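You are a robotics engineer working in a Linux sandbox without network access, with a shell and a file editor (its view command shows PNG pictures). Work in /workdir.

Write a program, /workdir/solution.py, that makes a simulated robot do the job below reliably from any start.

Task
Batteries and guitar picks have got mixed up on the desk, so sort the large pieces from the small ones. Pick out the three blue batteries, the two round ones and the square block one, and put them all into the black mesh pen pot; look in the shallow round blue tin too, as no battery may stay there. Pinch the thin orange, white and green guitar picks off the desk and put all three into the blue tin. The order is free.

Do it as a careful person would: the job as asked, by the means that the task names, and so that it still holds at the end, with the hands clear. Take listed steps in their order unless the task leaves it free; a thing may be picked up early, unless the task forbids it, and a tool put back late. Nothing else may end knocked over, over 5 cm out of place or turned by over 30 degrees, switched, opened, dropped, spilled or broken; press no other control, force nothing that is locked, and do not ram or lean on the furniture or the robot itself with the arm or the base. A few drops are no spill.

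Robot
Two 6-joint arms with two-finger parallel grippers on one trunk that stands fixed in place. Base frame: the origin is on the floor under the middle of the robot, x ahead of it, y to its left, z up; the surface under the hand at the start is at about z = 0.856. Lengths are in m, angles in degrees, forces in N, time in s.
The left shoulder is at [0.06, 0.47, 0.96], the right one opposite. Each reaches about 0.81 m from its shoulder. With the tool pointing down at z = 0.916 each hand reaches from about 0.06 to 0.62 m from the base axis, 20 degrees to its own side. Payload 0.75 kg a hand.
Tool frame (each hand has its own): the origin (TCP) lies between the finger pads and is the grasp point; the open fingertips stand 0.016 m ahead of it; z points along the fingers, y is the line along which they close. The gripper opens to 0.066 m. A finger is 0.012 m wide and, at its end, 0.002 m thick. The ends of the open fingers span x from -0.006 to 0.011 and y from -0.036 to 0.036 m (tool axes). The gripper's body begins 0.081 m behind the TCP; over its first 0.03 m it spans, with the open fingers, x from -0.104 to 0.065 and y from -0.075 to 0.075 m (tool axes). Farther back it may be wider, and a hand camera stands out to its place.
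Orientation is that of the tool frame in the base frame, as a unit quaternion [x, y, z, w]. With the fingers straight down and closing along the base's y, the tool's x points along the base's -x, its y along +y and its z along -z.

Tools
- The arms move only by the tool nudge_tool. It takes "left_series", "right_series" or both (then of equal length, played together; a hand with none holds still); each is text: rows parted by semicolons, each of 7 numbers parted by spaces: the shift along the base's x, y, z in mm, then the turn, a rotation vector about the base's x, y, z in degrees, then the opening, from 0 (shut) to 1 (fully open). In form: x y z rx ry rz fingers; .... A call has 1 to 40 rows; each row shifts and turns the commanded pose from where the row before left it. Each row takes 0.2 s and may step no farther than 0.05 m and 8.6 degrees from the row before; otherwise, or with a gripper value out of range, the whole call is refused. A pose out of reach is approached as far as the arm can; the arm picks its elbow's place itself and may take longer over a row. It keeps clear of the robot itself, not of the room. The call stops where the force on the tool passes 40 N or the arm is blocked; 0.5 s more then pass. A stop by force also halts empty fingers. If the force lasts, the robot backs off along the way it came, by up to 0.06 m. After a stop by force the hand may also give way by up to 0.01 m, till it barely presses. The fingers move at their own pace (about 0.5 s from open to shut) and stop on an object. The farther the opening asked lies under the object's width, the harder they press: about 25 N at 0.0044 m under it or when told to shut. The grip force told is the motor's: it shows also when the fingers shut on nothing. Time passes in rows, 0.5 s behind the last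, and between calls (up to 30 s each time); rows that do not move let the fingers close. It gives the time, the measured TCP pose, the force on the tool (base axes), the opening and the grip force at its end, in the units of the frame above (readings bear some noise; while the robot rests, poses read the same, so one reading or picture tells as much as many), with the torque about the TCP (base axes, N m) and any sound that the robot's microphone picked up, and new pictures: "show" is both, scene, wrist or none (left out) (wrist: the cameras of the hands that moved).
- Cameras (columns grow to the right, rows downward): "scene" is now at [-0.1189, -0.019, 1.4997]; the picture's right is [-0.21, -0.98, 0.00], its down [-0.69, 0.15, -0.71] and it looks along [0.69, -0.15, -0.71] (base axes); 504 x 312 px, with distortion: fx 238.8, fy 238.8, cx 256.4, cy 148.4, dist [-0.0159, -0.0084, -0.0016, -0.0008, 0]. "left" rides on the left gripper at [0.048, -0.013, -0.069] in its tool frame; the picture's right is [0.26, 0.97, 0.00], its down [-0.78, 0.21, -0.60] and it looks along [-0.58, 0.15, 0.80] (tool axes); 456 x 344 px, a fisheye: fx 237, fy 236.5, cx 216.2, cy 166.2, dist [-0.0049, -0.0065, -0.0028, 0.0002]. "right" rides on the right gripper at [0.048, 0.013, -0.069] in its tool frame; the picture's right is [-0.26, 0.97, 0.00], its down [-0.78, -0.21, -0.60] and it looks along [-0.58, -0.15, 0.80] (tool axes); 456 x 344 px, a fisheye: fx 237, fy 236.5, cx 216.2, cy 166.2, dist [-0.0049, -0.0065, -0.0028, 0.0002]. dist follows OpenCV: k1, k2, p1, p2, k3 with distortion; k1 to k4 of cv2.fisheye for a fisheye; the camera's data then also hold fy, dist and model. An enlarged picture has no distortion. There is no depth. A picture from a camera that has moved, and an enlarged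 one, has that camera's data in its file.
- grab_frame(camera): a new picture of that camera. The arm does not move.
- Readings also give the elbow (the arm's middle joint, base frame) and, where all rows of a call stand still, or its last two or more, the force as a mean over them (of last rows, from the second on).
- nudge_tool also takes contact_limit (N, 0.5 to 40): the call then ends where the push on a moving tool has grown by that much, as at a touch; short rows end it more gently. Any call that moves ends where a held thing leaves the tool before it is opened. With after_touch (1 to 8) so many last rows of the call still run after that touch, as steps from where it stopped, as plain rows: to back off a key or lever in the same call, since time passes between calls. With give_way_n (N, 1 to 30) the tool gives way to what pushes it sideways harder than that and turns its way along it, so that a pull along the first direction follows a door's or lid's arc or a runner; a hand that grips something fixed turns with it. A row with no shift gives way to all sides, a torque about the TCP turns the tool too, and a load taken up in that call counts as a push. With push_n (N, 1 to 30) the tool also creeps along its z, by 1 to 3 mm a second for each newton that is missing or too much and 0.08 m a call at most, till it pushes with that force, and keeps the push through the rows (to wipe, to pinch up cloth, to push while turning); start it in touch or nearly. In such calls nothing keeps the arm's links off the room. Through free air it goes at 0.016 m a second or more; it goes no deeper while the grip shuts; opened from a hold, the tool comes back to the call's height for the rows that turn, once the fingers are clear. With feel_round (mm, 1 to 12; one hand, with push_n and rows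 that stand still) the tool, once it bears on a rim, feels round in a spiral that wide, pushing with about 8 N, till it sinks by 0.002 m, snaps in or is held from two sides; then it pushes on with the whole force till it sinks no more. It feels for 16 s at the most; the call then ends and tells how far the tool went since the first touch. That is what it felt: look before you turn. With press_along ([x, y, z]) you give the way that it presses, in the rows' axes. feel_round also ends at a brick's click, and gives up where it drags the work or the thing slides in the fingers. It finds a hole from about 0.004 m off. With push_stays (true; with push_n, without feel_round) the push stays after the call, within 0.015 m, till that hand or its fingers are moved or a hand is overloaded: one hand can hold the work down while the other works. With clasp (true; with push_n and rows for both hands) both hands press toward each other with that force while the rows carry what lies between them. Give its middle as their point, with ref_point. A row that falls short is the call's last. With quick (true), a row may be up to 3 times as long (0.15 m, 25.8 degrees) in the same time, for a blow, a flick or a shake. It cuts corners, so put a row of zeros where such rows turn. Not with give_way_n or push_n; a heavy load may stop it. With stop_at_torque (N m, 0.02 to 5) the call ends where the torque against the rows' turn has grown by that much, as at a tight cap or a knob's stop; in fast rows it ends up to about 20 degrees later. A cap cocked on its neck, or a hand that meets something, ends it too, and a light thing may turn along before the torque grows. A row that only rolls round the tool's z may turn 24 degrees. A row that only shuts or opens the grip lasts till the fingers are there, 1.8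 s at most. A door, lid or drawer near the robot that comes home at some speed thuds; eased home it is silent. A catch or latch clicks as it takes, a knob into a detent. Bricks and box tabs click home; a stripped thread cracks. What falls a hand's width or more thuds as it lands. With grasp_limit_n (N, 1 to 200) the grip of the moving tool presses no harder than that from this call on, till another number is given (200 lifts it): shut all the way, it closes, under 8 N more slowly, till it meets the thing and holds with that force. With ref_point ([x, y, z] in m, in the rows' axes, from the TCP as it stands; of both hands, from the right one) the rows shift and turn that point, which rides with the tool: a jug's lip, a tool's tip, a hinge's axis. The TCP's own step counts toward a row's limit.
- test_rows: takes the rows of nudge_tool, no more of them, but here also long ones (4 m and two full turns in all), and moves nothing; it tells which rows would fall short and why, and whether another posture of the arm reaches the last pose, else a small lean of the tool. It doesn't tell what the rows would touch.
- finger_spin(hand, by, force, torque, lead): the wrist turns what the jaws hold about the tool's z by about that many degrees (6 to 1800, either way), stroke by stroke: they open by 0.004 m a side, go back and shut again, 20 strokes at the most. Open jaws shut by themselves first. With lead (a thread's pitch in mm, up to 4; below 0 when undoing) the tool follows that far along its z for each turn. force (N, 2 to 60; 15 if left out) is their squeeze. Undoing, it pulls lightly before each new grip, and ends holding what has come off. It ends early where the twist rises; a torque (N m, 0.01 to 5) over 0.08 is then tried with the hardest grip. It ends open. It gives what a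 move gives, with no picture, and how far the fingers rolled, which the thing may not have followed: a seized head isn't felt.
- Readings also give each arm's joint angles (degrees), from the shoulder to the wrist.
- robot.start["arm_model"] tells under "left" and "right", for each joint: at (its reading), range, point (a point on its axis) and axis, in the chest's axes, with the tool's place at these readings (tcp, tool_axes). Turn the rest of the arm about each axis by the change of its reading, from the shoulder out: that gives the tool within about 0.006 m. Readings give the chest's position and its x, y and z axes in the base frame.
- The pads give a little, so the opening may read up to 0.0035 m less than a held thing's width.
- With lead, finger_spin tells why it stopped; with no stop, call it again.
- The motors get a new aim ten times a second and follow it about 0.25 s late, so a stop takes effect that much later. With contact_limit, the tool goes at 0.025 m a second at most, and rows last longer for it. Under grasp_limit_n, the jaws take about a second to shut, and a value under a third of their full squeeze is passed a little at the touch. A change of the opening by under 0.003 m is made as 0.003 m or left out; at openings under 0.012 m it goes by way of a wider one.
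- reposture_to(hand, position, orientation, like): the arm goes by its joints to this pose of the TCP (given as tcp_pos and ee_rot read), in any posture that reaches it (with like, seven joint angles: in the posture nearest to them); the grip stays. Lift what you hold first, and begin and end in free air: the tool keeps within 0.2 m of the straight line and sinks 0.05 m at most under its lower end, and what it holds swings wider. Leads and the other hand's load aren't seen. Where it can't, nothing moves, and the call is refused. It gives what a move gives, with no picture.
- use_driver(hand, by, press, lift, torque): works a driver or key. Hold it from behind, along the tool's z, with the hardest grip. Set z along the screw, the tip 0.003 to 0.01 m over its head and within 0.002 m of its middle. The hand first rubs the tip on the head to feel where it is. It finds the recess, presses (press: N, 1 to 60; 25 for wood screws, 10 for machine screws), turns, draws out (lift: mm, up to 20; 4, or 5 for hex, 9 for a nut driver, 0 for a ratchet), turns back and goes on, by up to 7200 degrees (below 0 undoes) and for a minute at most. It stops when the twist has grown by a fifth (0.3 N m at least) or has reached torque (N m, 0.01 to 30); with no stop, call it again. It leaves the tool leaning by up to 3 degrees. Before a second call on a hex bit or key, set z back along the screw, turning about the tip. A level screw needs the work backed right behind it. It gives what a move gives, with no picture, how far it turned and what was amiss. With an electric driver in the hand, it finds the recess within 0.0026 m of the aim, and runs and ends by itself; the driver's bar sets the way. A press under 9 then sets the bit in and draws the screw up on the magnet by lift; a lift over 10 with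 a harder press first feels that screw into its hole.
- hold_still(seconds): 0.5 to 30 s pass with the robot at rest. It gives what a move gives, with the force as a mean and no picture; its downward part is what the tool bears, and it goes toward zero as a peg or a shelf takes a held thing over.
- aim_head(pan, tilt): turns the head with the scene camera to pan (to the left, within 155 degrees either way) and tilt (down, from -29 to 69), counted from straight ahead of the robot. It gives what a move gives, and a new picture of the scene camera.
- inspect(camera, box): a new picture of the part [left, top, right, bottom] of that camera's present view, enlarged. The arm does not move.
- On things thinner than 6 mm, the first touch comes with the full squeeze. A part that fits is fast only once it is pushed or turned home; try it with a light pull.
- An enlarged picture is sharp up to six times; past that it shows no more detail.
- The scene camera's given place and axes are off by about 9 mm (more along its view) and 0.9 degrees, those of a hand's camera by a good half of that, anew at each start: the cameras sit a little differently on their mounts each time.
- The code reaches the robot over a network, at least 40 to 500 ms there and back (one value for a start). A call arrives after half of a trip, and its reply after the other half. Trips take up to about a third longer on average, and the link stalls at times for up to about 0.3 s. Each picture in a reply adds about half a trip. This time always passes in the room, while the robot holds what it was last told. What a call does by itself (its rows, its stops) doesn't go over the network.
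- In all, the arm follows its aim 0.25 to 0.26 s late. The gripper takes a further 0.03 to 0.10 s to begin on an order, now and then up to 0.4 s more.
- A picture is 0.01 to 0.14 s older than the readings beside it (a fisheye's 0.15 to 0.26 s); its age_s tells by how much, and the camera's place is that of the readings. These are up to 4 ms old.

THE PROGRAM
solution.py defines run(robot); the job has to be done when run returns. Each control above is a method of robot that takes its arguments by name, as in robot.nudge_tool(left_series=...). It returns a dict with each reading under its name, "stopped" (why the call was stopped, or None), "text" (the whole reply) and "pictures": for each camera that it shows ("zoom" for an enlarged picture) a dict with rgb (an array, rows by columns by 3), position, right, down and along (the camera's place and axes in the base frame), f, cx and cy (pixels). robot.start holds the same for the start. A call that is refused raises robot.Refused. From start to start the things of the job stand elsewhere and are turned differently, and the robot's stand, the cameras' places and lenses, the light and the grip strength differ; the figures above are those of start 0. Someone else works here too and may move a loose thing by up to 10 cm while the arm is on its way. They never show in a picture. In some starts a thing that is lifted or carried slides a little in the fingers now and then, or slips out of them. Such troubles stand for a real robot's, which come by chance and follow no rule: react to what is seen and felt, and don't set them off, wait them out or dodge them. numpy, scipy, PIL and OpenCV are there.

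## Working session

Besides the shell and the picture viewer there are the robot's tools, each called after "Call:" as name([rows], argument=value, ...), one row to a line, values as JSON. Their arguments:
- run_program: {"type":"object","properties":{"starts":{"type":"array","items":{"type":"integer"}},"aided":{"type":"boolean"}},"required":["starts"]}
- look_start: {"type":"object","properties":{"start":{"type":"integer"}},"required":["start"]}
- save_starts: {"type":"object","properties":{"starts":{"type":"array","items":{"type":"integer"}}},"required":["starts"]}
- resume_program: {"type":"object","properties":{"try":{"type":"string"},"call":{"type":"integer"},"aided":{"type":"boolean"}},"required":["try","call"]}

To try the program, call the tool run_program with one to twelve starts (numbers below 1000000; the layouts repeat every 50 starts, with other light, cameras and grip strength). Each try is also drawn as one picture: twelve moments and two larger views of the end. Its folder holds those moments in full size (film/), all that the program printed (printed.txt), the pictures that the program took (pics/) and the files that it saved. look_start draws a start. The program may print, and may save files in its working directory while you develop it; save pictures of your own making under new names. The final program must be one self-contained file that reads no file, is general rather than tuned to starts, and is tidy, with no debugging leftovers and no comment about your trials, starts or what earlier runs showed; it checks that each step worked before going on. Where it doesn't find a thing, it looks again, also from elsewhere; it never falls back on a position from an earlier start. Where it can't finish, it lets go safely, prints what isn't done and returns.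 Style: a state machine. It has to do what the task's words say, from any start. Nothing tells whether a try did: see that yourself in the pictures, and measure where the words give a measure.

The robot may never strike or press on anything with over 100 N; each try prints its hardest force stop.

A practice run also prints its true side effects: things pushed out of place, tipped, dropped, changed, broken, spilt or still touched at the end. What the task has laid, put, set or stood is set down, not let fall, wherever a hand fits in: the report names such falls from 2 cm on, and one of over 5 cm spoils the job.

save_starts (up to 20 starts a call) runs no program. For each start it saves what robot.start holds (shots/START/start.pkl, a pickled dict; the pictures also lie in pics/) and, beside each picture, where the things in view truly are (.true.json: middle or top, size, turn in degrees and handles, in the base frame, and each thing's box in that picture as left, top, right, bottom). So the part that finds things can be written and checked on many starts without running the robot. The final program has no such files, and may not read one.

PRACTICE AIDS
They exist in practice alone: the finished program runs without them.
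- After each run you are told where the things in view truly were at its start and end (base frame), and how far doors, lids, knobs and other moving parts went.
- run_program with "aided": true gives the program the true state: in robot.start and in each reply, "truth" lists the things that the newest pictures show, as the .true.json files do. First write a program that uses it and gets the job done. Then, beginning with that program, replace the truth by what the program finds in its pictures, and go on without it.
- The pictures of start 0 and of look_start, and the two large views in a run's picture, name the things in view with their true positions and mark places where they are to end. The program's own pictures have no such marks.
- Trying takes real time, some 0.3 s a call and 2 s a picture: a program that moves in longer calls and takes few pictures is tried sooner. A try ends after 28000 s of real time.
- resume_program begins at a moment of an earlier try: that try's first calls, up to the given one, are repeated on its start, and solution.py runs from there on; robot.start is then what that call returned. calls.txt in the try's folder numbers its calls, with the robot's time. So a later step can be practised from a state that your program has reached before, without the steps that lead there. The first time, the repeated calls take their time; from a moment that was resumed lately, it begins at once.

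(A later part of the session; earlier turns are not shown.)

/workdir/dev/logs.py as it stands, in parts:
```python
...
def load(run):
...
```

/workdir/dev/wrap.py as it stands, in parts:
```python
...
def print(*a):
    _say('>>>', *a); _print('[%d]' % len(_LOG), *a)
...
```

```bash
cd /workdir && cat src/4_plan.py
```

```text
# ---------------------------------------------------------------------------------------------
# Planning: where to take and leave a thing, and the way there

HOVER = 0.04                # over a grasp
OVER_ALL = 0.135            # a height at which nothing on the desk is in the way
CARRY_HEIGHT = 0.042
RACKS = 0.76                # where they begin, in x
BERTHS = np.linspace(-0.21, 0.25, 24)     # places along the front edge at which a pick can be pinched
BERTH_INSET = 0.022         # from the edge to a pick's middle, before its last slide
LEAST_INSET = 0.003         # the same, at which it still lies safely
LONGEST_STROKE = 0.13
TURN_RATE = 800 * DEG       # by which a pick can be turned for each metre that it slides
PINCH_PITCH = 30 * DEG      # of the fingers, below level
PINCH_GAP = 0.0015          # by which the lower fingertip passes the edge


def clearance(points, thing, hollow=False, any_height=False):
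    """The distance of the nearest point from a thing, or from its wall alone; below 0 inside."""
    local = (points - thing.place) @ rotation(UP * thing.yaw)
    side = np.hypot(*np.maximum(np.abs(local[:, :2]) - thing.shape.half, 0).T) - thing.shape.radius
    if hollow:
        side = np.maximum(-side - WALL[thing.kind], side - 0.012)
    if any_height:
        return side.min()
    above = local[:, 2] - thing.shape.height
    return (np.hypot(np.maximum(side, 0), np.maximum(above, 0)) + np.minimum(np.maximum(side, above), 0)).min()


def hand_points(opening, load=None):
    return np.concatenate([both_fingers(opening), HOUSING] + ([] if load is None else [load]))


@dataclass(frozen=True, eq=False)
class Plan:
    """A pose in which to work on a thing, and the straight way into it from above."""

    arm: Arm
    about: Thing             # the thing to take or slide, or what to leave it in
    pose: Pose
    way: np.ndarray          # the step back along the way for each metre of height
    hover: float             # the height at which the way begins
    opening: float
    cost: float
    grip: tuple = None       # for taking: one of the shape's grips ...
    load: np.ndarray = None  # ... and the thing's corners in the hand's frame
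    goal: Thing = None       # for sliding: the thing as it is to lie

    def at(self, height):
        return Pose(self.pose.tip + self.way * height, self.pose.axes)

    def aimed_at(self, thing):
        """The same plan for the thing as it has now been seen."""
        turn = rotation(UP * (thing.yaw - self.about.yaw))
        pose = Pose(thing.place + turn @ (self.pose.tip - self.about.place), turn @ self.pose.axes)
        return replace(self, about=thing, pose=pose, way=turn @ self.way)

    def overhead(self, height):
        """A pose from which to look first: back along the fingers, nothing of hand or load under that height."""
        arm, pose = self.arm, self.at(self.hover)
        rise = max(DESK + height - pose.placed(hand_points(self.opening, arm.load))[:, 2].min(), 0)
        return within_reach(arm, Pose(pose.tip + rise * pose.axes[:, 2] / pose.axes[2, 2], pose.axes))


def within_reach(arm, pose):
    """The pose, drawn in toward the shoulder as far as needed."""
    x, y, z = arm.wrist(pose)
    excess = max(1 - math.sqrt(max(0.57 ** 2 - z ** 2, 0.01)) / math.hypot(x, y), 0)
    return Pose(pose.tip - excess * np.array([x, y, 0]), pose.axes)


def posture_cost(plan, limit):
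    """Grows as the arm nears full stretch or the wrist its limits."""
    arm, poses = plan.arm, (plan.pose, plan.at(plan.hover))
    stretch = max(map(arm.stretch, poses))
    if stretch > limit:
        return math.inf
    swivel, bend, roll = np.abs(arm.joints(plan.pose)[3:]) / DEG
    if swivel > 80 or not 15 < bend < 120 or roll > 150:
        return math.inf
    return (max(stretch - 0.545, 0) / 0.025) ** 2 + (max(roll - 45, 0) / 60) ** 2


def crowding_cost(plan, load, things, cup, wanted, shares=(0, 0.25, 0.5, 1)):
    """Grows as hand or load come nearer than wanted to the desk, the things or the wall of the cup."""
    points = hand_points(plan.opening, load)
    room = min(plan.pose.placed(HOUSING)[:, 2].min() - DESK - 0.015, RACKS - plan.pose.placed(points)[:, 0].max())
    for share in shares:
        placed = plan.at(share * plan.hover).placed(points)
        room = min([room] + [clearance(placed, thing, thing is cup) for thing in things])
    if cup is not None and cup is plan.about:
        room = min(room, clearance(plan.pose.placed(load), cup, hollow=True, any_height=True))
    return math.inf if room < -0.003 else (2.5 * max(1 - room / wanted, 0)) ** 2


def cheapest(plans, limit, crowding):
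    """The plan with the lowest cost once its posture and crowding are added, or None."""
    best = None
    for plan in sorted(plans, key=lambda plan: plan.cost):
        bound = math.inf if best is None else best.cost
        if plan.cost >= bound:
            break
        cost = plan.cost + posture_cost(plan, limit)
        if cost < bound:
            cost += crowding(plan)
        if cost < bound:
            best = replace(plan, cost=cost)
    return best


def plan_grasp(arm, battery, others, tin, failed, limit):
    """The best way for this arm to take a battery; `failed` counts the grips that have missed."""
    rolls = (0, -8, 8, -16, 16, -24, 24) if battery.kind is CELL else (0, -8, 8)
    easy_lean = 5 if battery.kind is CELL else 20
    plans = []
    for grip, flip, lean, roll in product(battery.shape.grips, (-90, 90), range(-20, 50, 5), rolls):
        direction, width, cost = grip
        heading = battery.yaw + direction + flip * DEG
        if math.cos(heading - arm.heading_to(battery.place)) < -0.45:
            continue
        axes = tool_axes(heading, lean * DEG, roll * DEG)
        ends = np.array(list(product((-0.005, 0.005), (-width / 2, width / 2), (0,)))) @ axes.T
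        pose = Pose(battery.place + UP * max(battery.shape.grip_height, 0.0005 - ends[:, 2].min()), axes)
        cost += ((lean - easy_lean) / 25) ** 2 + (roll / 10) ** 2 + 1.5 * failed[battery.kind, grip]
        for (way, way_cost), (gap, gap_cost) in product(((UP, 0), (axes[:, 2] / axes[2, 2], 0.1)),
                                                        ((0.007, 0), (0.004, 1.5))):
            plans.append(Plan(arm, battery, pose, way, HOVER, width + 2 * gap, cost + way_cost + gap_cost,
                              grip, pose.own(battery.body())))
    cup = tin if battery.inside(tin) else None
    return cheapest(plans, limit, lambda plan: crowding_cost(plan, None, others, cup, 0.015))


def slides_clear(start, end, others):
    """Whether a pick can slide straight between two places and keep its distance from the other things."""
    way = np.linspace(start, end, 25)
    return all(clearance(way, other, any_height=True) > min(0.03, clearance(way[:1], other, any_height=True) - 0.001)
               for other in others)


def is_berth(along, edge, others):
    """Whether there is room for a pinch at this place along the front edge."""
    spot = edge.placed(np.array([[BERTH_INSET, along, 0]]))
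    return BERTHS[0] - 0.025 < along < BERTHS[-1] + 0.025 and all(
        clearance(spot, other, any_height=True) > 0.035 for other in others)


def turn_outward(pick, edge):
    """The turn after which a pick points out over the edge."""
    return wrapped(rotation_vector(edge.axes)[2] + math.pi - pick.yaw)


def overhang(pick, edge):
    return -edge.own(pick.body())[:, 0].min()


def slide_goals(pick, others, edge, any_corner):
    """Places to slide a pick to next, each with the turn to give it on the way and a cost.

    The pick goes to a berth just short of the edge, round other things if need be, and from there
    straight out. It turns only while it slides, so a large turn calls for a berth farther off.
    """
    inset, along, _ = edge.own(pick.place)
    turn = 0 if any_corner else turn_outward(pick, edge)
    if inset < BERTH_INSET + 0.015 and abs(turn) < 30 * DEG and is_berth(along, edge, others):
        last = max(overhang(pick, edge) + inset - 0.0125, LEAST_INSET)
        return [(edge.placed(np.array([last, along, 0])), turn * min(max(inset - last, 0) / 0.025, 1), 0)]
    berths = [edge.placed(np.array([BERTH_INSET, y, 0])) for y in BERTHS if is_berth(y, edge, others)]
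    ways = [(berth, 0) for berth in berths if slides_clear(pick.place, berth, others)]
    for stop in pick.place + prism(np.concatenate([ring(radius, 16) for radius in (0.03, 0.06, 0.1)]), 0):
        x, y, _ = edge.own(stop)
        if 0.04 < x < max(inset, 0.24) and min(along, BERTHS[0]) <= y < 0.3 and slides_clear(pick.place, stop, others):
            onward = (distance(stop, berth) for berth in sorted(berths, key=lambda berth: distance(stop, berth))
                      if slides_clear(stop, berth, others))
            ways.append((stop, 0.15 + next(onward, 0.3 + 2 * x)))
    goals = []
    for place, onward in ways:
        length = distance(pick.place, place)
        if length > 0.015:
            stroke = min(length, LONGEST_STROKE)
            most = min(stroke * TURN_RATE, 80 * DEG)
            cost = (length + onward) / 0.1 + max(abs(turn) - length * TURN_RATE - 10 * DEG, 0) / (30 * DEG)
            goals.append((pick.place + (place - pick.place) * stroke / length, np.clip(turn, -most, most), cost))
    return goals


def plan_slide(arm, pick, goals, others, limit):
    """The best way for this arm to slide a pick toward one of the goals, under the lower corners of its fingertips."""
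    plans = []
    for offset, lean in product(range(-100, 101, 20), (10, 20, 30, 40)):
        axes = tool_axes(arm.heading_to(pick.place) + offset * DEG, lean * DEG)
        pose = Pose(pick.placed(np.array([-0.002, 0, pick.shape.height])) - 0.0055 * axes[:, 0], axes)
        start = Plan(arm, pick, pose, UP, 0.035, 0.03, ((lean - 20) / 20) ** 2)
        crowding = posture_cost(start, limit) < math.inf and crowding_cost(start, None, others, None, 0.02)
        if crowding is not False and crowding < math.inf:
            for (place, turn, cost), share in product(goals, (1, 0.5, 0)):
                goal = replace(pick, place=place, yaw=pick.yaw + share * turn)
                cost += start.cost + crowding + (1 - share) * abs(turn) / (25 * DEG)
                plans.append(replace(start, cost=cost, goal=goal))

    def cost_on_the_way(plan):
        stages = [plan.aimed_at(replace(pick, place=pick.place + share * (plan.goal.place - pick.place),
                                        yaw=pick.yaw + share * (plan.goal.yaw - pick.yaw)))
                  for share in (0.25, 0.5, 0.75, 1)]
        return posture_cost(stages[-1], limit) + max(crowding_cost(stage, None, others, None, 0.02, (0,))
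                                                     for stage in stages)

    return cheapest(plans, limit, cost_on_the_way)


def plan_pinch(arm, pick, edge):
    """The way for this arm to pinch what a pick has over the edge, or None if that is not on its side.

    The robot's trunk keeps the hand from lying level, so the lower finger tips the pick up as it shuts.
    """
    body = edge.own(pick.body())
    along = np.average(body[:, 1], weights=np.maximum(-body[:, 0], 0))
    if along * arm.sign < -0.03:
        return None
    flat = Pose(edge.placed(np.array([-PINCH_GAP, along, 0])), edge.axes @ tool_axes(0, 90 * DEG, 0, arm.spin))
    axes = edge.axes @ tool_axes(0, 90 * DEG - PINCH_PITCH, 0, arm.spin)
    rise = body[:, 0].max() * math.sin(PINCH_PITCH)
    pose = Pose(flat.tip + edge.axes @ (rise * math.tan(PINCH_PITCH), 0, rise), axes)
    return Plan(arm, pick, pose, axes[:, 2] / axes[2, 2], 0.018, 0.044, -along * arm.sign / 0.02,
                load=flat.own(pick.body()))


def plan_release(arm, load, width, cup, others, spots, limit):
    """The best way to lower a load into the pot or the tin, there away from the spots already taken."""
    opening = width + 0.007
    points = np.concatenate([both_fingers(opening), load])
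    rim = DESK + cup.shape.height
    plans = []
    for lean, swing in product(range(0, 66, 5), (0, -20, 20, -45, 45)):
        heading = arm.heading_to(cup.place) + swing * DEG
        axes = tool_axes(heading, lean * DEG, 0, 0 if cup.kind is POT else arm.spin)
        lowest = (points @ axes.T)[:, 2].min()
        cost = ((lean - (0 if cup.kind is POT else 35)) / 35) ** 2 + (swing / 40) ** 2
        if cup.kind is POT:
            places = product((-0.008, -0.002, 0.004, 0.01), (0,), rim + np.array([-24, -18, -12, -6, 0, 8]) / 1000)
        else:
            places = product((-0.016, -0.008, 0, 0.008), (-0.01, 0, 0.01), (TIN_FLOOR + 0.003 - lowest,))
        for ahead, aside, z in places:
            tip = np.append(cup.place[:2], z) + rotation(UP * heading) @ (ahead, aside, 0)
            if cup.kind is POT:
                extra = (z - rim + 0.024) / 0.012
            else:
                extra = sum(max(1 - distance(tip[:2], spot) / 0.025, 0) for spot in spots)
            plans.append(Plan(arm, cup, Pose(tip, axes), UP, rim + 0.014 - lowest - z, opening, cost + extra))
    return cheapest(plans, limit, lambda plan: crowding_cost(plan, load, others + [cup], cup, 0.011))


def plan_set_down(grasp, width, toward, others, limit):
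    """A way to put a held thing on the bare front of the desk, as near a point as can be."""
    arm, thing = grasp.arm, grasp.about
    if thing.kind in PICKS:
        axes = tool_axes(0, 35 * DEG, 0, arm.spin)
        grasp = replace(grasp, pose=Pose(thing.place - UP * (arm.load @ axes.T)[:, 2].min(), axes), way=UP)
    plans = []
    for x, y, turn in product((0.34, 0.38, 0.42, 0.46), np.linspace(-0.24, 0.24, 17), range(-180, 180, 20)):
        there = replace(thing, place=np.array([x, y, DESK + 0.002]), yaw=thing.yaw + turn * DEG)
        room = min((there.apart(other) - other.shape.radius for other in others), default=1)
        if room > 0.045:
            cost = distance(there.place, toward) / 0.01 + max(0.09 - room, 0) / 0.01
            plans.append(replace(grasp.aimed_at(there), opening=width + 0.012, cost=cost))
    return cheapest(plans, limit, lambda plan: crowding_cost(plan, arm.load, others, None, 0.02))


def plan_route(arm, goal, things, height, shun=None):
    """Joint angles to pass on the way to a pose, clear of the things and at least so high.

    A load is kept over the desk and from passing over the thing to shun.
    """
    points = hand_points(max(arm.opening, arm.grip * FULL_OPENING), arm.load)
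    start, end = arm.joints(arm.pose()), arm.joints(goal)

    def margins(joints):
        """What is left to spare from the things, from the height, and for the load from above."""
        pose = arm.pose_at(joints)
        placed = pose.placed(points)
        room = min([RACKS - placed[:, 0].max()] + [clearance(placed, thing) for thing in things])
        over = [0] if arm.load is None else list(arm.desk.edge.own(pose.tip)[:2] + (-0.03, 0.27))
        if shun is not None:
            over.append(clearance(pose.tip[None], shun, any_height=True) - 0.04)
        return pose.tip, np.array([room - 0.035, placed[:, 2].min() - DESK - height, min(over)])

    ends = [margins(start), margins(end)]
    known = {}

    def shortfall(a, b):
        """How far the margins drop below zero on a leg; near the route's ends they may be as low as there."""
        key = a.tobytes() + b.tobytes()
        if key not in known:
            known[key] = 0
            for share in np.linspace(0, 1, 2 + int(np.abs(b - a)[:3].max() / (1.5 * DEG))):
                tip, spare = margins(a + share * (b - a))
                allowed = np.min([there + np.array([0.2, 0.6, 0]) * distance(tip, place) for place, there in ends], 0)
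                known[key] = max(known[key], ((np.minimum(allowed, 0) - 0.003 - spare) * (3, 1, 0.5)).max())
        return known[key]

    def ways_out(joints):
        return [joints] + [arm.lifted(joints, rise * DEG, fold * DEG)
                           for rise, fold in product((0, 3, 6, 10, 15), (0, 20, 45)) if rise or fold]

    def length(route):
        tips = [arm.pose_at(joints).tip for joints in route]
        return sum(distance(a, b) + 0.02 * (distance(a, b) > 0) for a, b in zip(tips, tips[1:]))

    best, least = None, math.inf
    for route in sorted(([start, a, b, end] for a, b in product(ways_out(start), ways_out(end))), key=length):
        worst = max(shortfall(*route[:2]), shortfall(*route[2:]))
        if worst < least:
            worst = max(worst, shortfall(*route[1:3]))
        if worst < least:
            best, least = route, worst
        if least <= 0:
            break
    return [b for a, b in zip(best, best[1:]) if b is not a]
```

```bash
cd /workdir && cat src/5_job.py; cat dev/wrap.py; cat dev/build.sh; cat dev/b4.py
```

```text
# ---------------------------------------------------------------------------------------------
# The job

PLANNED_STRETCH = 0.578     # of the arm, when planning from afar ...
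FULL_STRETCH = 0.588        # ... and once the hand has been located on the spot
MOST_TRIES = 6              # for each thing
MOST_TROUBLES = 12
LOOKOUTS = ((0.44, 0.06), (0.56, 0.14), (0.40, 0.28), (0.55, 0.28))     # for the left hand; mirrored for the right


class State(Enum):
    PREPARE = auto()        # map the desk and calibrate the hands
    SURVEY = auto()         # find the things with the head camera
    CHOOSE = auto()         # decide what to do next
    SEARCH = auto()         # look for missing things with a hand's camera
    APPROACH = auto()       # go over the chosen thing and see that all is still in place
    GRASP = auto()          # go down, shut the fingers and lift
    CARRY = auto()          # go over the pot or the tin and see that it is still in place
    RELEASE = auto()        # lower the thing into it and let go
    SET_DOWN = auto()       # put a thing that cannot be delivered on the desk, for the other hand
    RECOVER = auto()        # get clear after trouble
    FINISH = auto()         # park and report
    DONE = auto()


class Job:
    def __init__(self, robot):
        self.robot = robot
        self.desk = DeskMap(robot)
        self.arms = [Arm(robot, side, self.desk) for side in ("left", "right")]
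        self.pot = self.tin = None
        self.loose = []                 # things still to be moved
        self.spots = []                 # where picks lie in the tin
        self.delivered, self.tries, self.failed = Counter(), Counter(), Counter()
        self.troubles = 0
        self.prepared = False
        self.surveyed = False           # nothing has been moved since the last survey
        self.lookouts, self.sought = [], None
        self.grasp_plan = self.release_plan = None

    def run(self):
        state = State.PREPARE
        while state is not State.DONE:
            try:
                state = getattr(self, state.name.lower())()
            except (Trouble, self.robot.Refused) as trouble:
                print("Trouble: %s." % trouble)
                self.troubles += 1
                state = State.RECOVER if self.troubles < 2 * MOST_TROUBLES else self.give_up()

    # What is known

    def things(self, without=None):
        return [thing for thing in (self.pot, self.tin, *self.loose) if thing not in (None, without)]

    def cup_for(self, kind):
        return self.pot if kind in BATTERIES else self.tin

    def missing(self):
        known = Counter(thing.kind for thing in self.things()) + self.delivered
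        return [kind for kind in (POT, TIN, *BATTERIES, *PICKS) if known[kind] < kind.count]

    def recognise(self, view, kinds):
        """Add the things of these kinds that a view shows and that are not known yet."""
        if POT in kinds:
            self.pot = best_of(Finder(view, POT).search())
        if TIN in kinds:
            self.tin = best_of(Finder(view, TIN, self.pot).search())
        for thing in find_loose_things(view, [kind for kind in kinds if kind not in WALL], self.pot, self.tin):
            if thing.kind in PICKS and thing.inside(self.tin):
                self.delivered[thing.kind] = 1
            elif not any(other.kind is thing.kind and other.apart(thing) < 0.02 for other in self.loose):
                self.loose.append(thing)
        for kind in (*BATTERIES, *PICKS):
            room = kind.count - sum(thing.kind is kind for thing in self.loose)
            self.delivered[kind] = max(min(self.delivered[kind], room), 0)

    def seen_again(self, thing, view, least_in_sight=0.4):
        """The thing as a hand's view shows it; as it was if the view cannot tell; None if it is gone."""
        finder = Finder(view, thing.kind, None if thing.kind is TIN else self.pot, self.tin)
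        if finder.in_sight(thing) < least_in_sight:
            return thing
        fit = finder.refit(thing)
        if fit.score < thing.kind.least - (0.35 if thing.kind is CELL else 0.2):
            return None
        return steadied(thing, fit) if thing.kind is CELL else fit

    def block_as_it_lies(self, block, view):
        """One view can't tell a standing block from a lying one; a hand's and the head's together can."""
        near, far = (Finder(each, BLOCK, self.pot, self.tin) for each in (view, self.desk.view))
        return max(near.fits_at(block.place[:2]) + [block], key=lambda fit: near.rated(fit).score
                   + far.rated(fit).score + 0.05 * (fit.shape is BLOCK.shapes[0]))

    def update(self, old, new):
        self.pot, self.tin = (new if cup is old else cup for cup in (self.pot, self.tin))
        self.loose = [new if thing is old else thing for thing in self.loose]

    # Moves

    def travel(self, arm, goal, look=False):
        """Go through free air; an empty hand flies over everything, a load is kept low."""
        height = OVER_ALL if arm.load is None else CARRY_HEIGHT
        shun = self.pot if arm.load is not None and self.grasp_plan.about.kind in PICKS else None
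        return arm.swing(plan_route(arm, goal, self.things(), height, shun), look)

    def park(self, arms):
        for arm in arms:
            goal = Pose(np.array([0.35, 0.47 * arm.sign, 1.1]), DOWN)
            if distance(arm.pose().tip, goal.tip) > 0.06:
                self.travel(arm, goal)

    def make_room_for(self, arm):
        self.park(other for other in self.arms if other is not arm)

    def go_and_look(self, arm, x, y):
        """Look at the desk from over a spot, given for the left hand."""
        self.make_room_for(arm)
        tip = np.array([x, y * arm.sign, DESK + OVER_ALL])
        lean = np.interp(distance(tip[:2], arm.shoulder[:2]), (0.48, 0.62), (0, 25 * DEG))
        arm.set_opening(FULL_OPENING)
        return self.travel(arm, within_reach(arm, Pose(tip, tool_axes(0.6 * arm.heading_to(tip), lean))), look=True)

    def home_in(self, plan, heights):
        """Go down a plan's way, aiming anew at each height. Returns the plan, or None if its thing has moved."""
        for height in heights:
            thing = self.seen_again(plan.about, plan.arm.glide(plan.at(height), look=True))
            if thing is None or thing.apart(plan.about) > 0.009:
                plan.arm.glide(plan.at(plan.hover))
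                return None
            self.update(plan.about, thing)
            plan = plan.aimed_at(thing)
        return plan

    def touch_desk(self, plan):
        """Press the fingertips lightly on the desk about a pick. Tells whether they are in place."""
        arm, press = plan.arm, 0.003 + 0.001 * min(self.failed[plan.about.kind], 2)
        for _ in range(4):
            goal = Pose(plan.pose.tip - UP * press, plan.pose.axes)
            arm.glide(goal, look=True, pace=0.004)
            pose = arm.pose()
            off = (pose.tip - plan.pose.tip) * (1, 1, 0) @ plan.pose.axes
            ends = pose.placed(np.array(list(product((-0.005, 0.005), (-0.012, 0.012), (0,)))))[:, 2] - DESK
            higher_finger = max(ends[::2].min(), ends[1::2].min())
            if abs(off[0]) > 0.0028 or abs(off[1]) > 0.005:
                arm.glide(plan.at(0.008), look=True)
            elif higher_finger < 0.0009 and pose.tip[2] - goal.tip[2] > 0.0012:
                return True
            elif higher_finger < 0:
                press += 0.002
        return False

    def let_go(self, plan):
        """Lower the load along the rest of a plan's way, open the fingers and draw them out."""
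        arm = plan.arm
        arm.glide(plan.at(0.4 * plan.hover))
        if arm.settle(plan.pose, 0.003) > 0.008:
            arm.glide(plan.at(plan.hover))
            raise Trouble("the load does not go down into its place")
        arm.load = None
        arm.work_fingers(plan.opening)
        arm.glide(plan.at(plan.hover))

    # States

    def prepare(self):
        self.park(self.arms)
        self.desk.photograph()
        self.desk.learn_grain()
        sightings = []
        for arm in self.arms:
            for x, y in ((0.38, 0.19), (0.35, 0.27), (0.42, 0.22), (0.33, 0.14), (0.46, 0.27)):
                self.go_and_look(arm, x, y)
                if arm.calibrate():
                    view = arm.look()
                    if arm.pairs is not None:
                        sightings.append((view, *arm.pairs))
                        break
            else:
                print("The %s hand's camera could not be calibrated." % arm.side)
        if sightings:
            self.desk.level(sightings)
        self.prepared = True
        return State.SURVEY

    def survey(self):
        self.park(self.arms)
        self.desk.photograph()
        self.desk.learn_grain()
        self.loose = []
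        self.recognise(self.desk.view, (POT, TIN, *BATTERIES, *PICKS))
        self.surveyed = True
        self.lookouts = list(product(self.arms, LOOKOUTS)) if self.missing() != self.sought else []
        return State.CHOOSE

    def choose(self):
        if self.missing() and self.lookouts:
            return State.SEARCH
        in_tin = [thing for thing in self.loose if thing.inside(self.tin)]
        for thing in sorted(self.loose, key=lambda t: (t not in in_tin, t.kind in PICKS, t.kind is BLOCK)):
            if self.cup_for(thing.kind) and self.tries[thing.kind] < MOST_TRIES * thing.kind.count:
                self.grasp_plan = self.best_grasp(thing)
                if self.grasp_plan is not None:
                    return State.APPROACH
        return State.FINISH if self.surveyed else State.SURVEY

    def best_grasp(self, thing):
        """The grasp by the hand that has it easiest; one that must hand the thing over comes last."""
        cup, plans = self.cup_for(thing.kind), []
        for arm in self.arms:
            grasp = plan_grasp(arm, thing, self.things(thing), self.tin, self.failed, PLANNED_STRETCH)
            if grasp is not None:
                others = [other for other in self.things(thing) if other is not cup]
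                release = plan_release(arm, grasp.pose.own(thing.body()), grasp.grip[1], cup, others, self.spots,
                                       PLANNED_STRETCH)
                plans.append(replace(grasp, cost=grasp.cost + (30 if release is None else release.cost)))
        return min(plans, key=lambda plan: plan.cost, default=None)

    def search(self):
        arm, (x, y) = self.lookouts.pop(0)
        view = self.go_and_look(arm, x, y)
        if arm.pairs is not None:
            self.recognise(view, self.missing())
        if not self.lookouts:
            self.sought = self.missing()
        return State.CHOOSE

    def approach(self):
        plan = self.grasp_plan
        arm, thing = plan.arm, plan.about
        self.tries[thing.kind] += 1
        self.make_room_for(arm)
        arm.set_opening(plan.opening)
        view = self.travel(arm, plan.overhead(OVER_ALL), look=True)
        seen = self.seen_again(self.block_as_it_lies(thing, view) if thing.kind is BLOCK else thing, view)
        nearby = [other for other in self.things(thing) if other.apart(thing) < 0.22 and other.kind not in PICKS]
        if seen is None or not self.surveyed and any(self.seen_again(n, view, 0.7) is None for n in nearby):
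            return State.SURVEY
        self.update(thing, seen)
        self.grasp_plan = plan_grasp(arm, seen, self.things(seen), self.tin, self.failed, FULL_STRETCH)
        if self.grasp_plan is None:
            return State.CHOOSE
        arm.set_opening(self.grasp_plan.opening)
        self.travel(arm, self.grasp_plan.at(HOVER + 0.02))
        return State.GRASP

    def grasp(self):
        self.surveyed = False
        plan = self.home_in(self.grasp_plan, (HOVER, 0.02, 0.008))
        if plan is None:
            return State.SURVEY
        arm, thing = plan.arm, plan.about
        if self.touch_desk(plan) if thing.kind in PICKS else arm.settle(plan.pose, 0.002) < 0.005:
            arm.work_fingers(0)
            if abs(arm.opening + 0.001 - plan.grip[1]) < (0.008 if thing.kind in PICKS else 0.004):
                self.grasp_plan = plan
                self.loose.remove(thing)
                arm.load = plan.pose.own(thing.body())
                arm.glide(plan.at(HOVER))
                return State.CARRY
            arm.work_fingers(plan.opening)
        print("The %s was not caught." % thing.kind.name)
        self.failed.update((thing.kind, (thing.kind, plan.grip)))
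        arm.glide(plan.at(HOVER))
        return State.SURVEY

    def carry(self):
        arm, kind = self.grasp_plan.arm, self.grasp_plan.about.kind
        for _ in range(3):
            plan = self.best_release(PLANNED_STRETCH) or self.best_release(FULL_STRETCH)
            if plan is None:
                break
            view = self.travel(arm, plan.overhead(OVER_ALL if kind in BATTERIES else CARRY_HEIGHT), look=True)
            cup = self.seen_again(plan.about, view, 0.25)
            if cup is None:
                self.find_cups_again(arm)
                continue
            self.update(plan.about, cup)
            self.release_plan = self.best_release(FULL_STRETCH)
            if self.release_plan is None:
                break
            return State.RELEASE
        return State.SET_DOWN

    def best_release(self, limit):
        arm, cup = self.grasp_plan.arm, self.cup_for(self.grasp_plan.about.kind)
        return cup and plan_release(arm, arm.load, arm.opening + 0.001, cup, self.things(cup), self.spots, limit)

    def find_cups_again(self, arm):
        """Take the load out of the head camera's way, and find pot and tin anew."""
        tip = np.array([0.36, 0.27 * arm.sign, max(arm.pose().tip[2], DESK + 0.09)])
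        self.travel(arm, Pose(tip, tool_axes(arm.heading_to(tip), 20 * DEG)))
        self.desk.photograph()
        self.recognise(self.desk.view, (POT, TIN))

    def release(self):
        plan, kind = self.release_plan, self.grasp_plan.about.kind
        arm = plan.arm
        self.travel(arm, plan.at(plan.hover + 0.01))
        plan = self.home_in(plan, (plan.hover,))
        if plan is None:
            self.find_cups_again(arm)
            raise Trouble("the %s has moved" % self.release_plan.about.kind.name)
        spot = plan.pose.placed(arm.load).mean(0)[:2]
        self.let_go(plan)
        view = self.travel(arm, plan.overhead(OVER_ALL if kind in BATTERIES else 0.07), look=True)
        if kind in BATTERIES:
            self.delivered[kind] += 1
            return State.CHOOSE if self.seen_again(self.pot, view) else State.SURVEY
        pick = best_of(Finder(view, kind, None, self.tin).fits_at(spot))
        if pick.score < 0.4 or not pick.inside(self.tin):
            return State.SURVEY
        self.delivered[kind] = 1
        self.spots.append(pick.place[:2])
        return State.CHOOSE

    def set_down(self):
        arm = self.grasp_plan.arm
        toward = np.array([0.34, -0.1 * arm.sign, DESK])
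        plan = plan_set_down(self.grasp_plan, arm.opening, toward, self.things(), PLANNED_STRETCH)
        plan = plan or replace(self.grasp_plan, opening=arm.opening + 0.012)
        self.travel(arm, plan.at(plan.hover + 0.02), look=True)
        arm.glide(plan.at(plan.hover), look=True)
        self.let_go(plan)
        return State.SURVEY

    def recover(self):
        self.surveyed = False
        for arm in self.arms:
            if not arm.holds():
                arm.load = None
            if arm.pose().tip[2] < DESK + OVER_ALL:
                arm.swing([arm.lifted(arm.joints(arm.pose()), (4 if arm.load is None else 2) * DEG)])
        if any(arm.holds() for arm in self.arms):
            return State.CARRY if self.troubles < MOST_TROUBLES else State.SET_DOWN
        if self.troubles >= MOST_TROUBLES:
            return State.FINISH
        return State.SURVEY if self.prepared else State.PREPARE

    def finish(self):
        self.park(self.arms)
        self.report()
        return State.DONE

    def give_up(self):
        """When the arms can no longer be moved as wanted: let go and report."""
        for arm in self.arms:
            if arm.holds():
                arm.load = None
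                try:
                    arm.work_fingers(arm.opening + 0.01)
                except (Trouble, self.robot.Refused):
                    print("The %s hand could not let go." % arm.side)
        self.report()
        return State.DONE

    def report(self):
        undone = [kind for kind in (*BATTERIES, *PICKS) if self.delivered[kind] < kind.count]
        for kind in undone:
            print("Not done: %d %s not seen to go into the %s." % (
                kind.count - self.delivered[kind], kind.name, (POT if kind in BATTERIES else TIN).name))
        if not undone:
            print("The batteries are in the pen pot and the picks are in the tin.")


def run(robot):
    Job(robot).run()


# ===== development logging =====
import pickle, time as _time, traceback as _tb
np.set_printoptions(precision=1, suppress=True, linewidth=200)
_LOG, _TXT = [], []
def _say(*a):
    _TXT.append('[%d] ' % len(_LOG) + ' '.join(str(x) for x in a))
_print = print
def print(*a):
    _say('>>>', *a); _print('[%d]' % len(_LOG), *a)
class _Proxy:
    def __init__(s, r): s._r = r; s.start = r.start; s.Refused = r.Refused; s.truth = {}; s.t = 0
    def __getattr__(s, n):
        def f(**kw):
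            try: r = getattr(s._r, n)(**kw)
            except s._r.Refused as e:
                _LOG.append((n, kw, str(e))); raise
            _LOG.append((n, kw, r)); s.t = r.get('time', s.t)
            if r.get('stopped'): _say('STOPPED', r['stopped'])
            for l in r['text'].split('\n'):
                if 'sound' in l or 'heard' in l: _say('SOUND', l[:120])
            return r
        return f
def _d(t):
    return 'None' if t is None else '%s%d(%.1f,%.1f,%.0f;%.2f)' % (t.kind.name[:5], t.kind.shapes.index(t.shape), *t.place[:2] * 1000, t.yaw / DEG, t.score)
def _dp(p):
    if p is None: return 'None'
    z = p.pose.axes[:, 2]; y = p.pose.axes[:, 1]
    return '%s c%.1f lean%.0f roll%.0f st%.0f z%.0f op%.0f' % (p.arm.side, p.cost, math.acos(min(-z[2], 1)) / DEG, math.asin(y[2]) / DEG, 1000 * max(p.arm.stretch(p.pose), p.arm.stretch(p.at(p.hover))), (p.pose.tip[2] - DESK) * 1000, p.opening * 1000)
def _hook(cls, name, after):
    f = getattr(cls, name)
    def g(s, *a, **k):
        r = f(s, *a, **k); after(s, r, *a, **k); return r
    setattr(cls, name, g)
def _state(name):
    f = getattr(Job, name)
    def g(s):
        _say('==', name.upper(), 't=%.0f' % s.robot.t); r = f(s)
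        if name in ('survey', 'search'): _say('   ', [_d(t) for t in s.things()], 'missing', [k.name for k in s.missing()])
        if name in ('choose', 'approach') and r in (State.APPROACH, State.GRASP): _say('   ', _d(s.grasp_plan.about), _dp(s.grasp_plan))
        if name == 'carry' and r is State.RELEASE: _say('   ', _d(s.release_plan.about), _dp(s.release_plan))
        _SEQ.append(name[:2] if name != 'search' else 'SEARCH'); return r
    setattr(Job, name, g)
_SEQ = []
for _s in State:
    if _s is not State.DONE: _state(_s.name.lower())
def _moved(s, goal, tag):
    p = s.pose(); _say('  %s %s tip' % (s.side[0], tag), (p.tip - UP * DESK) * 1000, 'err', (p.tip - goal.tip) * 1000, 'rot', rotation_vector(p.axes @ goal.axes.T) / DEG, 'F', np.array(s.reply[s.side + '_force']), 'w %.1f' % (s.opening * 1000))
_hook(Arm, 'glide', lambda s, r, goal, *a, **k: _moved(s, goal, 'glide'))
_hook(Job, 'travel', lambda s, r, arm, goal, **k: _moved(arm, goal, 'travel'))
_hook(Arm, 'swing', lambda s, r, stops, *a, **k: _say('  swing', [np.round((s.pose_at(q).tip - UP * DESK) * 1000).astype(int).tolist() for q in stops]) if len(stops) > 1 else 0)
_hook(Arm, 'locate', lambda s, r, pic: _say('    fix', s.pairs and len(s.pairs[0]), 'shift', s.shift * 1000, 'turn', rotation_vector(s.turn) / DEG))
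_hook(Arm, 'work_fingers', lambda s, r, o: _say('  fingers %.1f -> %.1f' % (o * 1000, s.opening * 1000)))
_hook(Arm, 'calibrate', lambda s, r: _say('  calibrate', r, s.camera.tip * 1000))
_hook(DeskMap, 'level', lambda s, r, a: _say('  tilt', np.round(rotation_vector(s.tilt) / DEG, 2).tolist()))
_hook(Job, 'seen_again', lambda s, r, t, *a: _say('    seen', _d(t), '->', 'unseen' if r is t else _d(r)))
def _strip(r):
    return r if isinstance(r, str) else {**r, 'pictures': {c: {k: v for k, v in p.items() if k != 'rgb'} for c, p in r.get('pictures', {}).items()}}
_run = run
def run(robot):
    p = _Proxy(robot); t0 = _time.process_time()
    try: _run(p)
    except Exception:
        _say(_tb.format_exc()); _print(_tb.format_exc()[-600:])
    finally:
        _print(' '.join(_SEQ).replace('ch ap gr ca re', '+'), 't=%.0f cpu=%.0f' % (p.t, _time.process_time() - t0))
        open('trace.txt', 'w').write('\n'.join(_TXT) + '\n')
        if type(robot).__name__ != 'Replay': pickle.dump((_strip(robot.start), [(n, k, _strip(r)) for n, k, r in _LOG]), open('log.pkl', 'wb'))
#!/bin/bash
cd /workdir
if [ "$1" = final ]; then cat src/[1-5]_*.py > solution.py; else cat src/[1-5]_*.py dev/wrap.py > solution.py; fi
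python -c "import ast;ast.parse(open('solution.py').read())" && wc -l solution.py

def wrap(a): return (a + math.pi) % (2 * math.pi) - math.pi
def _line(arm, a, b, pace):
    turn = rotation_vector(b.axes @ a.axes.T)
    count = 2 + int(max(distance(a.tip, b.tip) / pace, np.linalg.norm(turn) / (3 * DEG)))
    return [arm.joints(Pose(a.tip + s * (b.tip - a.tip), rotation(s * turn) @ a.axes)) for s in eased(count)]
def _drag2(job, arm, thing, goal, press, inboard=0.0, lean=20):
    turn = wrap(goal.yaw - thing.yaw)
    axes = tool_axes(arm.heading_to((thing.place + goal.place) / 2) - turn / 2, lean * DEG)
    on = Pose(thing.place + (inboard, 0, 0.0012) - axes[:, 0] * 0.0055, axes)
    plan = Plan(arm, thing, on, UP, 0.03, 0.03, 0)
    arm.set_opening(0.03); arm.swing([arm.joints(plan.at(0.035))]); v = arm.glide(plan.at(0.012), look=True)
    thing = Finder(v, thing.kind).refit(thing); plan = plan.aimed_at(thing); end = plan.aimed_at(goal)
    arm.set_opening(0.007); arm.glide(plan.at(0.005))
    e0 = (arm.pose().tip - plan.at(0.005).tip) * 1000
    ps = [arm.pose(), plan.at(-press), end.at(-press), end.at(0.012)]
    arm.follow(sum((_line(arm, a, b, 0.005) for a, b in zip(ps, ps[1:])), []))
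    e1 = (arm.pose().tip - end.at(0.012).tip) * 1000
    arm.set_opening(0.04); v = arm.glide(end.at(0.035), look=True)
    f = Finder(v, thing.kind).refit(goal)
    if f.score < 0.8: f = best_of(Finder(v, thing.kind).fits_at(goal.place[:2]) + Finder(v, thing.kind).search())
    P('drag p%.0f l%d' % (press * 1000, lean), (goal.place - thing.place)[:2] * 1000, 'turn %.0f' % (turn / DEG), 'err', (f.place - goal.place)[:2] * 1000, '%.0f' % (wrap(f.yaw - goal.yaw) / DEG), 'sc %.2f' % f.score, 'fix', arm.pairs and len(arm.pairs[0]), e0, e1)
    job.update(job.cur, f); job.cur = f
    return f
def _flat(arm, edge, p):
    return edge.axes @ rotation([0, (p - 90) * DEG, 0]) @ rotation(UP * arm.sign * 90 * DEG) @ DOWN
def _run(robot):
    job = Job(robot); job.prepare(); job.desk.find_edge(); job.survey(); edge = job.desk.edge
    for arm in job.arms:
      c = [t for t in job.loose if t.kind in PICKS and (t.place[1] - job.tin.place[1]) * arm.sign > 0.09 and distance(t.place[:2], arm.shoulder[:2]) < 0.6]
      if not c: continue
      thing = job.cur = min(c, key=lambda t: t.place[0]); job.make_room_for(arm)
      job.travel(arm, _plan(arm, thing, 0, 0, 15).at(0.06))
      y = np.clip(abs(thing.place[1]), 0.12, 0.22) * arm.sign
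      for press, lean, turn in TRIALS:
        thing = _find(job, arm, thing)
        if thing is None: P('gone'); break
        thing = _drag2(job, arm, thing, replace(thing, place=edge.placed(np.array([0.022, y, 0])), yaw=thing.yaw + turn * DEG), press / 1000, 0, lean)
        for k in range(4):
            thing = _drag2(job, arm, thing, replace(thing, place=edge.placed(np.array([0.0045, edge.own(thing.place)[1], 0]))), (press + k) / 1000, 0.003, lean)
            if edge.own(thing.place)[0] < 0.0065: break
        body = edge.own(thing.body()); out = body[body[:, 0] < 0]; d = -body[:, 0].min()
        H = (body[:, 0].max()) * math.sin(25 * DEG) + 0.002
        spot = edge.placed(np.array([-0.0018 + H * math.tan(30 * DEG), np.average(out[:, 1], weights=-out[:, 0]), H])); ax = _flat(arm, edge, 30)
        P('inside by %.1f overhang %.1f H %.1f' % (edge.own(thing.place)[0] * 1000, d * 1000, H * 1000))
        arm.set_opening(0.044)
        arm.swing([arm.joints(Pose(spot - ax[:, 2] * 0.02 + (0, 0, 0.06), ax))], look=True)
        arm.glide(Pose(spot - ax[:, 2] * 0.035, ax), look=True)
        arm.glide(Pose(spot - ax[:, 2] * 0.015, ax), look=True)
        def rec(tag):
            P('[%d] %s: off' % (len(_LOG), tag), (arm.pose().tip - spot) * 1000, 'Fz %.0f' % arm.reply[arm.side + '_force'][2], 'w %.1f(%.0fN)' % (arm.opening * 1000, arm.reply[arm.side + '_gripper_force']))
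            v = View.of(job.robot.start['pictures'][arm.side]); v.eye, v.axes = arm.camera
            m = v.project(np.zeros(3)); job.robot.inspect(camera=arm.side, box=[float(e) for e in (*m - 70, *m + 70)])
        arm.settle(Pose(spot, ax), 0.001); rec('in')
        arm.squeeze = 200; arm.work_fingers(0); rec('shut')
        up = Pose(spot + (0.05, 0, 0.03), _flat(arm, edge, 60))
        arm.glide(Pose(spot + (0.01, 0, 0.015), ax)); arm.swing([arm.joints(up)])
        arm.swing([arm.joints(Pose(up.tip + (0, 0.05 * arm.sign, 0.01), _flat(arm, edge, 90))), arm.joints(up)]); rec('swung')
        arm.glide(Pose(np.append(up.tip[:2], DESK + 0.026), up.axes)); arm.work_fingers(0.02)
        thing = replace(thing, place=np.append(up.tip[:2], DESK))
        arm.set_opening(0.04); arm.swing([arm.joints(Pose(up.tip + (0, 0, 0.04), up.axes)), arm.joints(Pose(up.tip + (0, 0, 0.03), tool_axes(arm.heading_to(up.tip), 0.3)))])
      arm.swing([arm.lifted(arm.joints(arm.pose()), 10 * DEG)])
```

```bash
cd /workdir && cat dev/sub.py dev/lib.py dev/logs.py dev/lay.py | head -80; python - <<'E'
import json,glob,collections
d=collections.defaultdict(list)
for s in range(30):
    fs=glob.glob(f'shots/{s}/pics/*scene*.true.json')
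    t=json.load(open(fs[0]))
    if s==0: print(json.dumps(t)[:700])
E
```

```text
def sub(f,a,b):
    f='/workdir/src/'+f
    s=open(f).read(); assert s.count(a)==1,(f,a,s.count(a)); open(f,'w').write(s.replace(a,b))
import sys,pickle,json,time,glob,os
exec(''.join(open(f).read() for f in sorted(glob.glob('/workdir/src/[1-5]_*.py'))))
np.set_printoptions(precision=1,suppress=True,linewidth=200)
def truth_things(tr):
    T=[]
    for t in tr:
        k={'aa battery':CELL,'pen pot':POT,'block battery':BLOCK,'guitar pick':PICKS[0],'pick tin':TIN}.get(t['name'])
        if k: T.append(Thing(k,k.shapes[0],np.array(t['centre'][:2]+[t['foot_top_z'][0]]),t['yaw']*DEG))
    return T
import pickle,glob,os,cv2,numpy as np
def load(run):
    d='/workdir/runs/'+run
    start,L=pickle.load(open(d+'/log.pkl','rb'))
    fs=sorted(glob.glob(d+'/pics/*.png'),key=lambda f:int(os.path.basename(f).split('_')[0]))
    by={}
    for f in fs: by.setdefault(os.path.basename(f)[:-4].split('_')[1],[]).append(f)
    for r in [start]+[r for _,_,r in L]:
        if isinstance(r,str): continue
        for c,p in r['pictures'].items():
            p['file']=by[c].pop(0); p['rgb']=cv2.imread(p['file'])[...,::-1].copy()
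    return start,L
import json,pickle,numpy as np,cv2
S=900
im=np.full((700,1100,3),255,np.uint8)
def P(x,y): return (int(550-y*1200),int(700-(x-0.2)*1200))
col={'aa battery':(255,0,0),'block battery':(128,0,128),'guitar pick':(0,160,0),'pen pot':(0,0,0),'pick tin':(200,120,0)}
for s in range(30):
    st=pickle.load(open(f'shots/{s}/start.pkl','rb'))
    th={}
    for c in ('scene','left','right'):
        for t in json.load(open(f'shots/{s}/pics/000_{c}.true.json'))['things']:
            th[(t['name'],tuple(t['centre']))]=t
    L=[t for t in th.values() if t['name'] in col]
    tin=[t for t in L if t['name']=='pick tin'][0]; pot=[t for t in L if t['name']=='pen pot'][0]
    out=[]
    for t in L:
        c=np.array(t['centre'])
        r={'pen pot':48,'pick tin':48}.get(t['name'],8)
        cv2.circle(im,P(c[0],c[1]-tin['centre'][1]),r,col[t['name']],1 if r>10 else -1)
        if r<10 and np.linalg.norm(c[:2]-tin['centre'][:2])>0.01:
            out.append('%s %.0f/%.0f'%(t['name'][:2],1000*np.linalg.norm(c[:2]-pot['centre'][:2]),1000*np.linalg.norm(c[:2]-tin['centre'][:2])))
    print(s,len(L),tin['centre'],pot['centre'],st['left_tcp_pos'],out,set(t['tilt'] for t in L), 'f',st['pictures']['right']['f'],st['pictures']['left']['f'],st['pictures']['scene']['f'],st['pictures']['right']['cx'],st['pictures']['right']['cy'])
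for x in np.arange(0.2,0.75,0.1):
    cv2.putText(im,'%.1f'%x,P(x,0.45),0,0.5,(0,0,0)); cv2.line(im,P(x,0.45),P(x,-0.45),(200,200,200))
for y in np.arange(-0.4,0.45,0.1):
    cv2.putText(im,'%.1f'%y,P(0.21,y),0,0.5,(0,0,0)); cv2.line(im,P(0.2,y),P(0.75,y),(200,200,200))
cv2.imwrite('dev/lay.png',im)
{"time_s": 0.0, "things": [{"name": "aa battery", "centre": [0.43, 0.0, 0.867], "size": [0.05, 0.014, 0.015], "yaw": -90.0, "tilt": 0, "foot_top_z": [0.86, 0.874], "box": [204, 169, 220, 175]}, {"name": "pen pot", "centre": [0.545, 0.0, 0.905], "size": [0.08, 0.08, 0.098], "yaw": -90.0, "tilt": 0, "foot_top_z": [0.856, 0.954], "box": [194, 124, 220, 158]}, {"name": "aa battery", "centre": [0.591, -0.163, 0.863], "size": [0.05, 0.014, 0.015], "yaw": 68.0, "tilt": 0, "foot_top_z": [0.856, 0.87], "box": [243, 133, 256, 138]}, {"name": "block battery", "centre": [0.429, 0.226, 0.88], "size": [0.026, 0.018, 0.048], "yaw": 32.0, "tilt": 0, "foot_top_z": [0.856, 0.904], "box": [135, 172, 148, 188]}
```

```bash
cd /workdir && python - <<'E'
import json,glob,collections,numpy as np
d=collections.defaultdict(list)
for s in range(30):
    th={}
    for c in ('scene','left','right'):
        for t in json.load(open(f'shots/{s}/pics/000_{c}.true.json'))['things']: th[(t['name'],tuple(t['centre']))]=t
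    tin=[t for t in th.values() if t['name']=='pick tin'][0]
    for t in th.values(): d[t['name']].append((t['centre'][0],t['centre'][1]-tin['centre'][1],t['centre'][2],*t['size']))
np.set_printoptions(precision=3,suppress=True,linewidth=200)
for k,v in d.items():
    v=np.array(v); print('%-22s'%k,len(v),v.min(0)[:3],v.max(0)[:3],v.max(0)[3:])
E
```

```text
Traceback (most recent call last):
  File "<stdin>", line 8, in <module>
KeyError: 'size'
```

```bash
cd /workdir && python - <<'E'
import json,glob,collections,numpy as np
d=collections.defaultdict(list)
for s in range(30):
    th={}
    for c in ('scene','left','right'):
        for t in json.load(open(f'shots/{s}/pics/000_{c}.true.json'))['things']:
            if 'centre' in t: th[(t['name'],tuple(t['centre']))]=t
    tin=[t for t in th.values() if t['name']=='pick tin'][0]
    for t in th.values(): d[t['name']].append((t['centre'][0],t['centre'][1]-tin['centre'][1],t['centre'][2],*t.get('size',(0,0,0))))
np.set_printoptions(precision=3,suppress=True,linewidth=200)
for k,v in d.items():
    v=np.array(v); print('%-22s'%k,len(v),v.min(0)[:3],v.max(0)[:3],v.max(0)[3:])
E
```

```text
aa battery             60 [ 0.317 -0.329  0.863] [0.591 0.    0.867] [0.05  0.014 0.015]
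pen pot                30 [0.481 0.    0.905] [0.545 0.124 0.905] [0.08  0.08  0.098]
block battery          30 [0.368 0.067 0.88 ] [0.6   0.254 0.88 ] [0.026 0.018 0.048]
guitar pick            90 [ 0.319 -0.255  0.857] [0.622 0.23  0.857] [0.026 0.03  0.001]
pick tin               30 [0.43  0.    0.867] [0.43  0.    0.867] [0.08  0.08  0.022]
patch cable plug       24 [ 0.613 -0.07   0.862] [ 0.613 -0.025  0.862] [0.07  0.012 0.012]
left click button      28 [0.621 0.097 0.876] [0.621 0.097 0.876] [0. 0. 0.]
right click button     26 [0.626 0.061 0.876] [0.626 0.061 0.876] [0. 0. 0.]
Space key              1 [0.587 0.56  0.873] [0.587 0.56  0.873] [0. 0. 0.]
right Alt key          1 [0.589 0.49  0.873] [0.589 0.49  0.873] [0. 0. 0.]
Sys key                1 [0.589 0.466 0.873] [0.589 0.466 0.873] [0. 0. 0.]
Menu key               1 [0.59  0.443 0.873] [0.59  0.443 0.873] [0. 0. 0.]
M key                  1 [0.607 0.525 0.873] [0.607 0.525 0.873] [0. 0. 0.]
N key                  1 [0.606 0.544 0.873] [0.606 0.544 0.873] [0. 0. 0.]
comma key              1 [0.607 0.507 0.873] [0.607 0.507 0.873] [0. 0. 0.]
B key                  1 [0.606 0.563 0.873] [0.606 0.563 0.873] [0. 0. 0.]
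desk down button       6 [ 0.296 -0.135  0.819] [ 0.296 -0.135  0.819] [0. 0. 0.]
desk up button         4 [ 0.296 -0.118  0.819] [ 0.296 -0.118  0.819] [0. 0. 0.]
desk 2 button          4 [ 0.296 -0.101  0.819] [ 0.296 -0.101  0.819] [0. 0. 0.]
number pad comma key   8 [0.594 0.274 0.873] [0.594 0.274 0.873] [0. 0. 0.]
number pad dot key     4 [0.594 0.293 0.873] [0.594 0.293 0.873] [0. 0. 0.]
number pad Ent key     2 [0.613 0.274 0.873] [0.613 0.274 0.873] [0. 0. 0.]
number pad 0 key       2 [0.593 0.321 0.873] [0.593 0.321 0.873] [0. 0. 0.]
trackball              1 [0.648 0.082 0.872] [0.648 0.082 0.872] [0.082 0.15  0.033]
number pad 3 key       1 [0.613 0.293 0.873] [0.613 0.293 0.873] [0. 0. 0.]
number pad 2 key       1 [0.612 0.312 0.873] [0.612 0.312 0.873] [0. 0. 0.]
desk 1 button          1 [ 0.296 -0.084  0.819] [ 0.296 -0.084  0.819] [0. 0. 0.]
```

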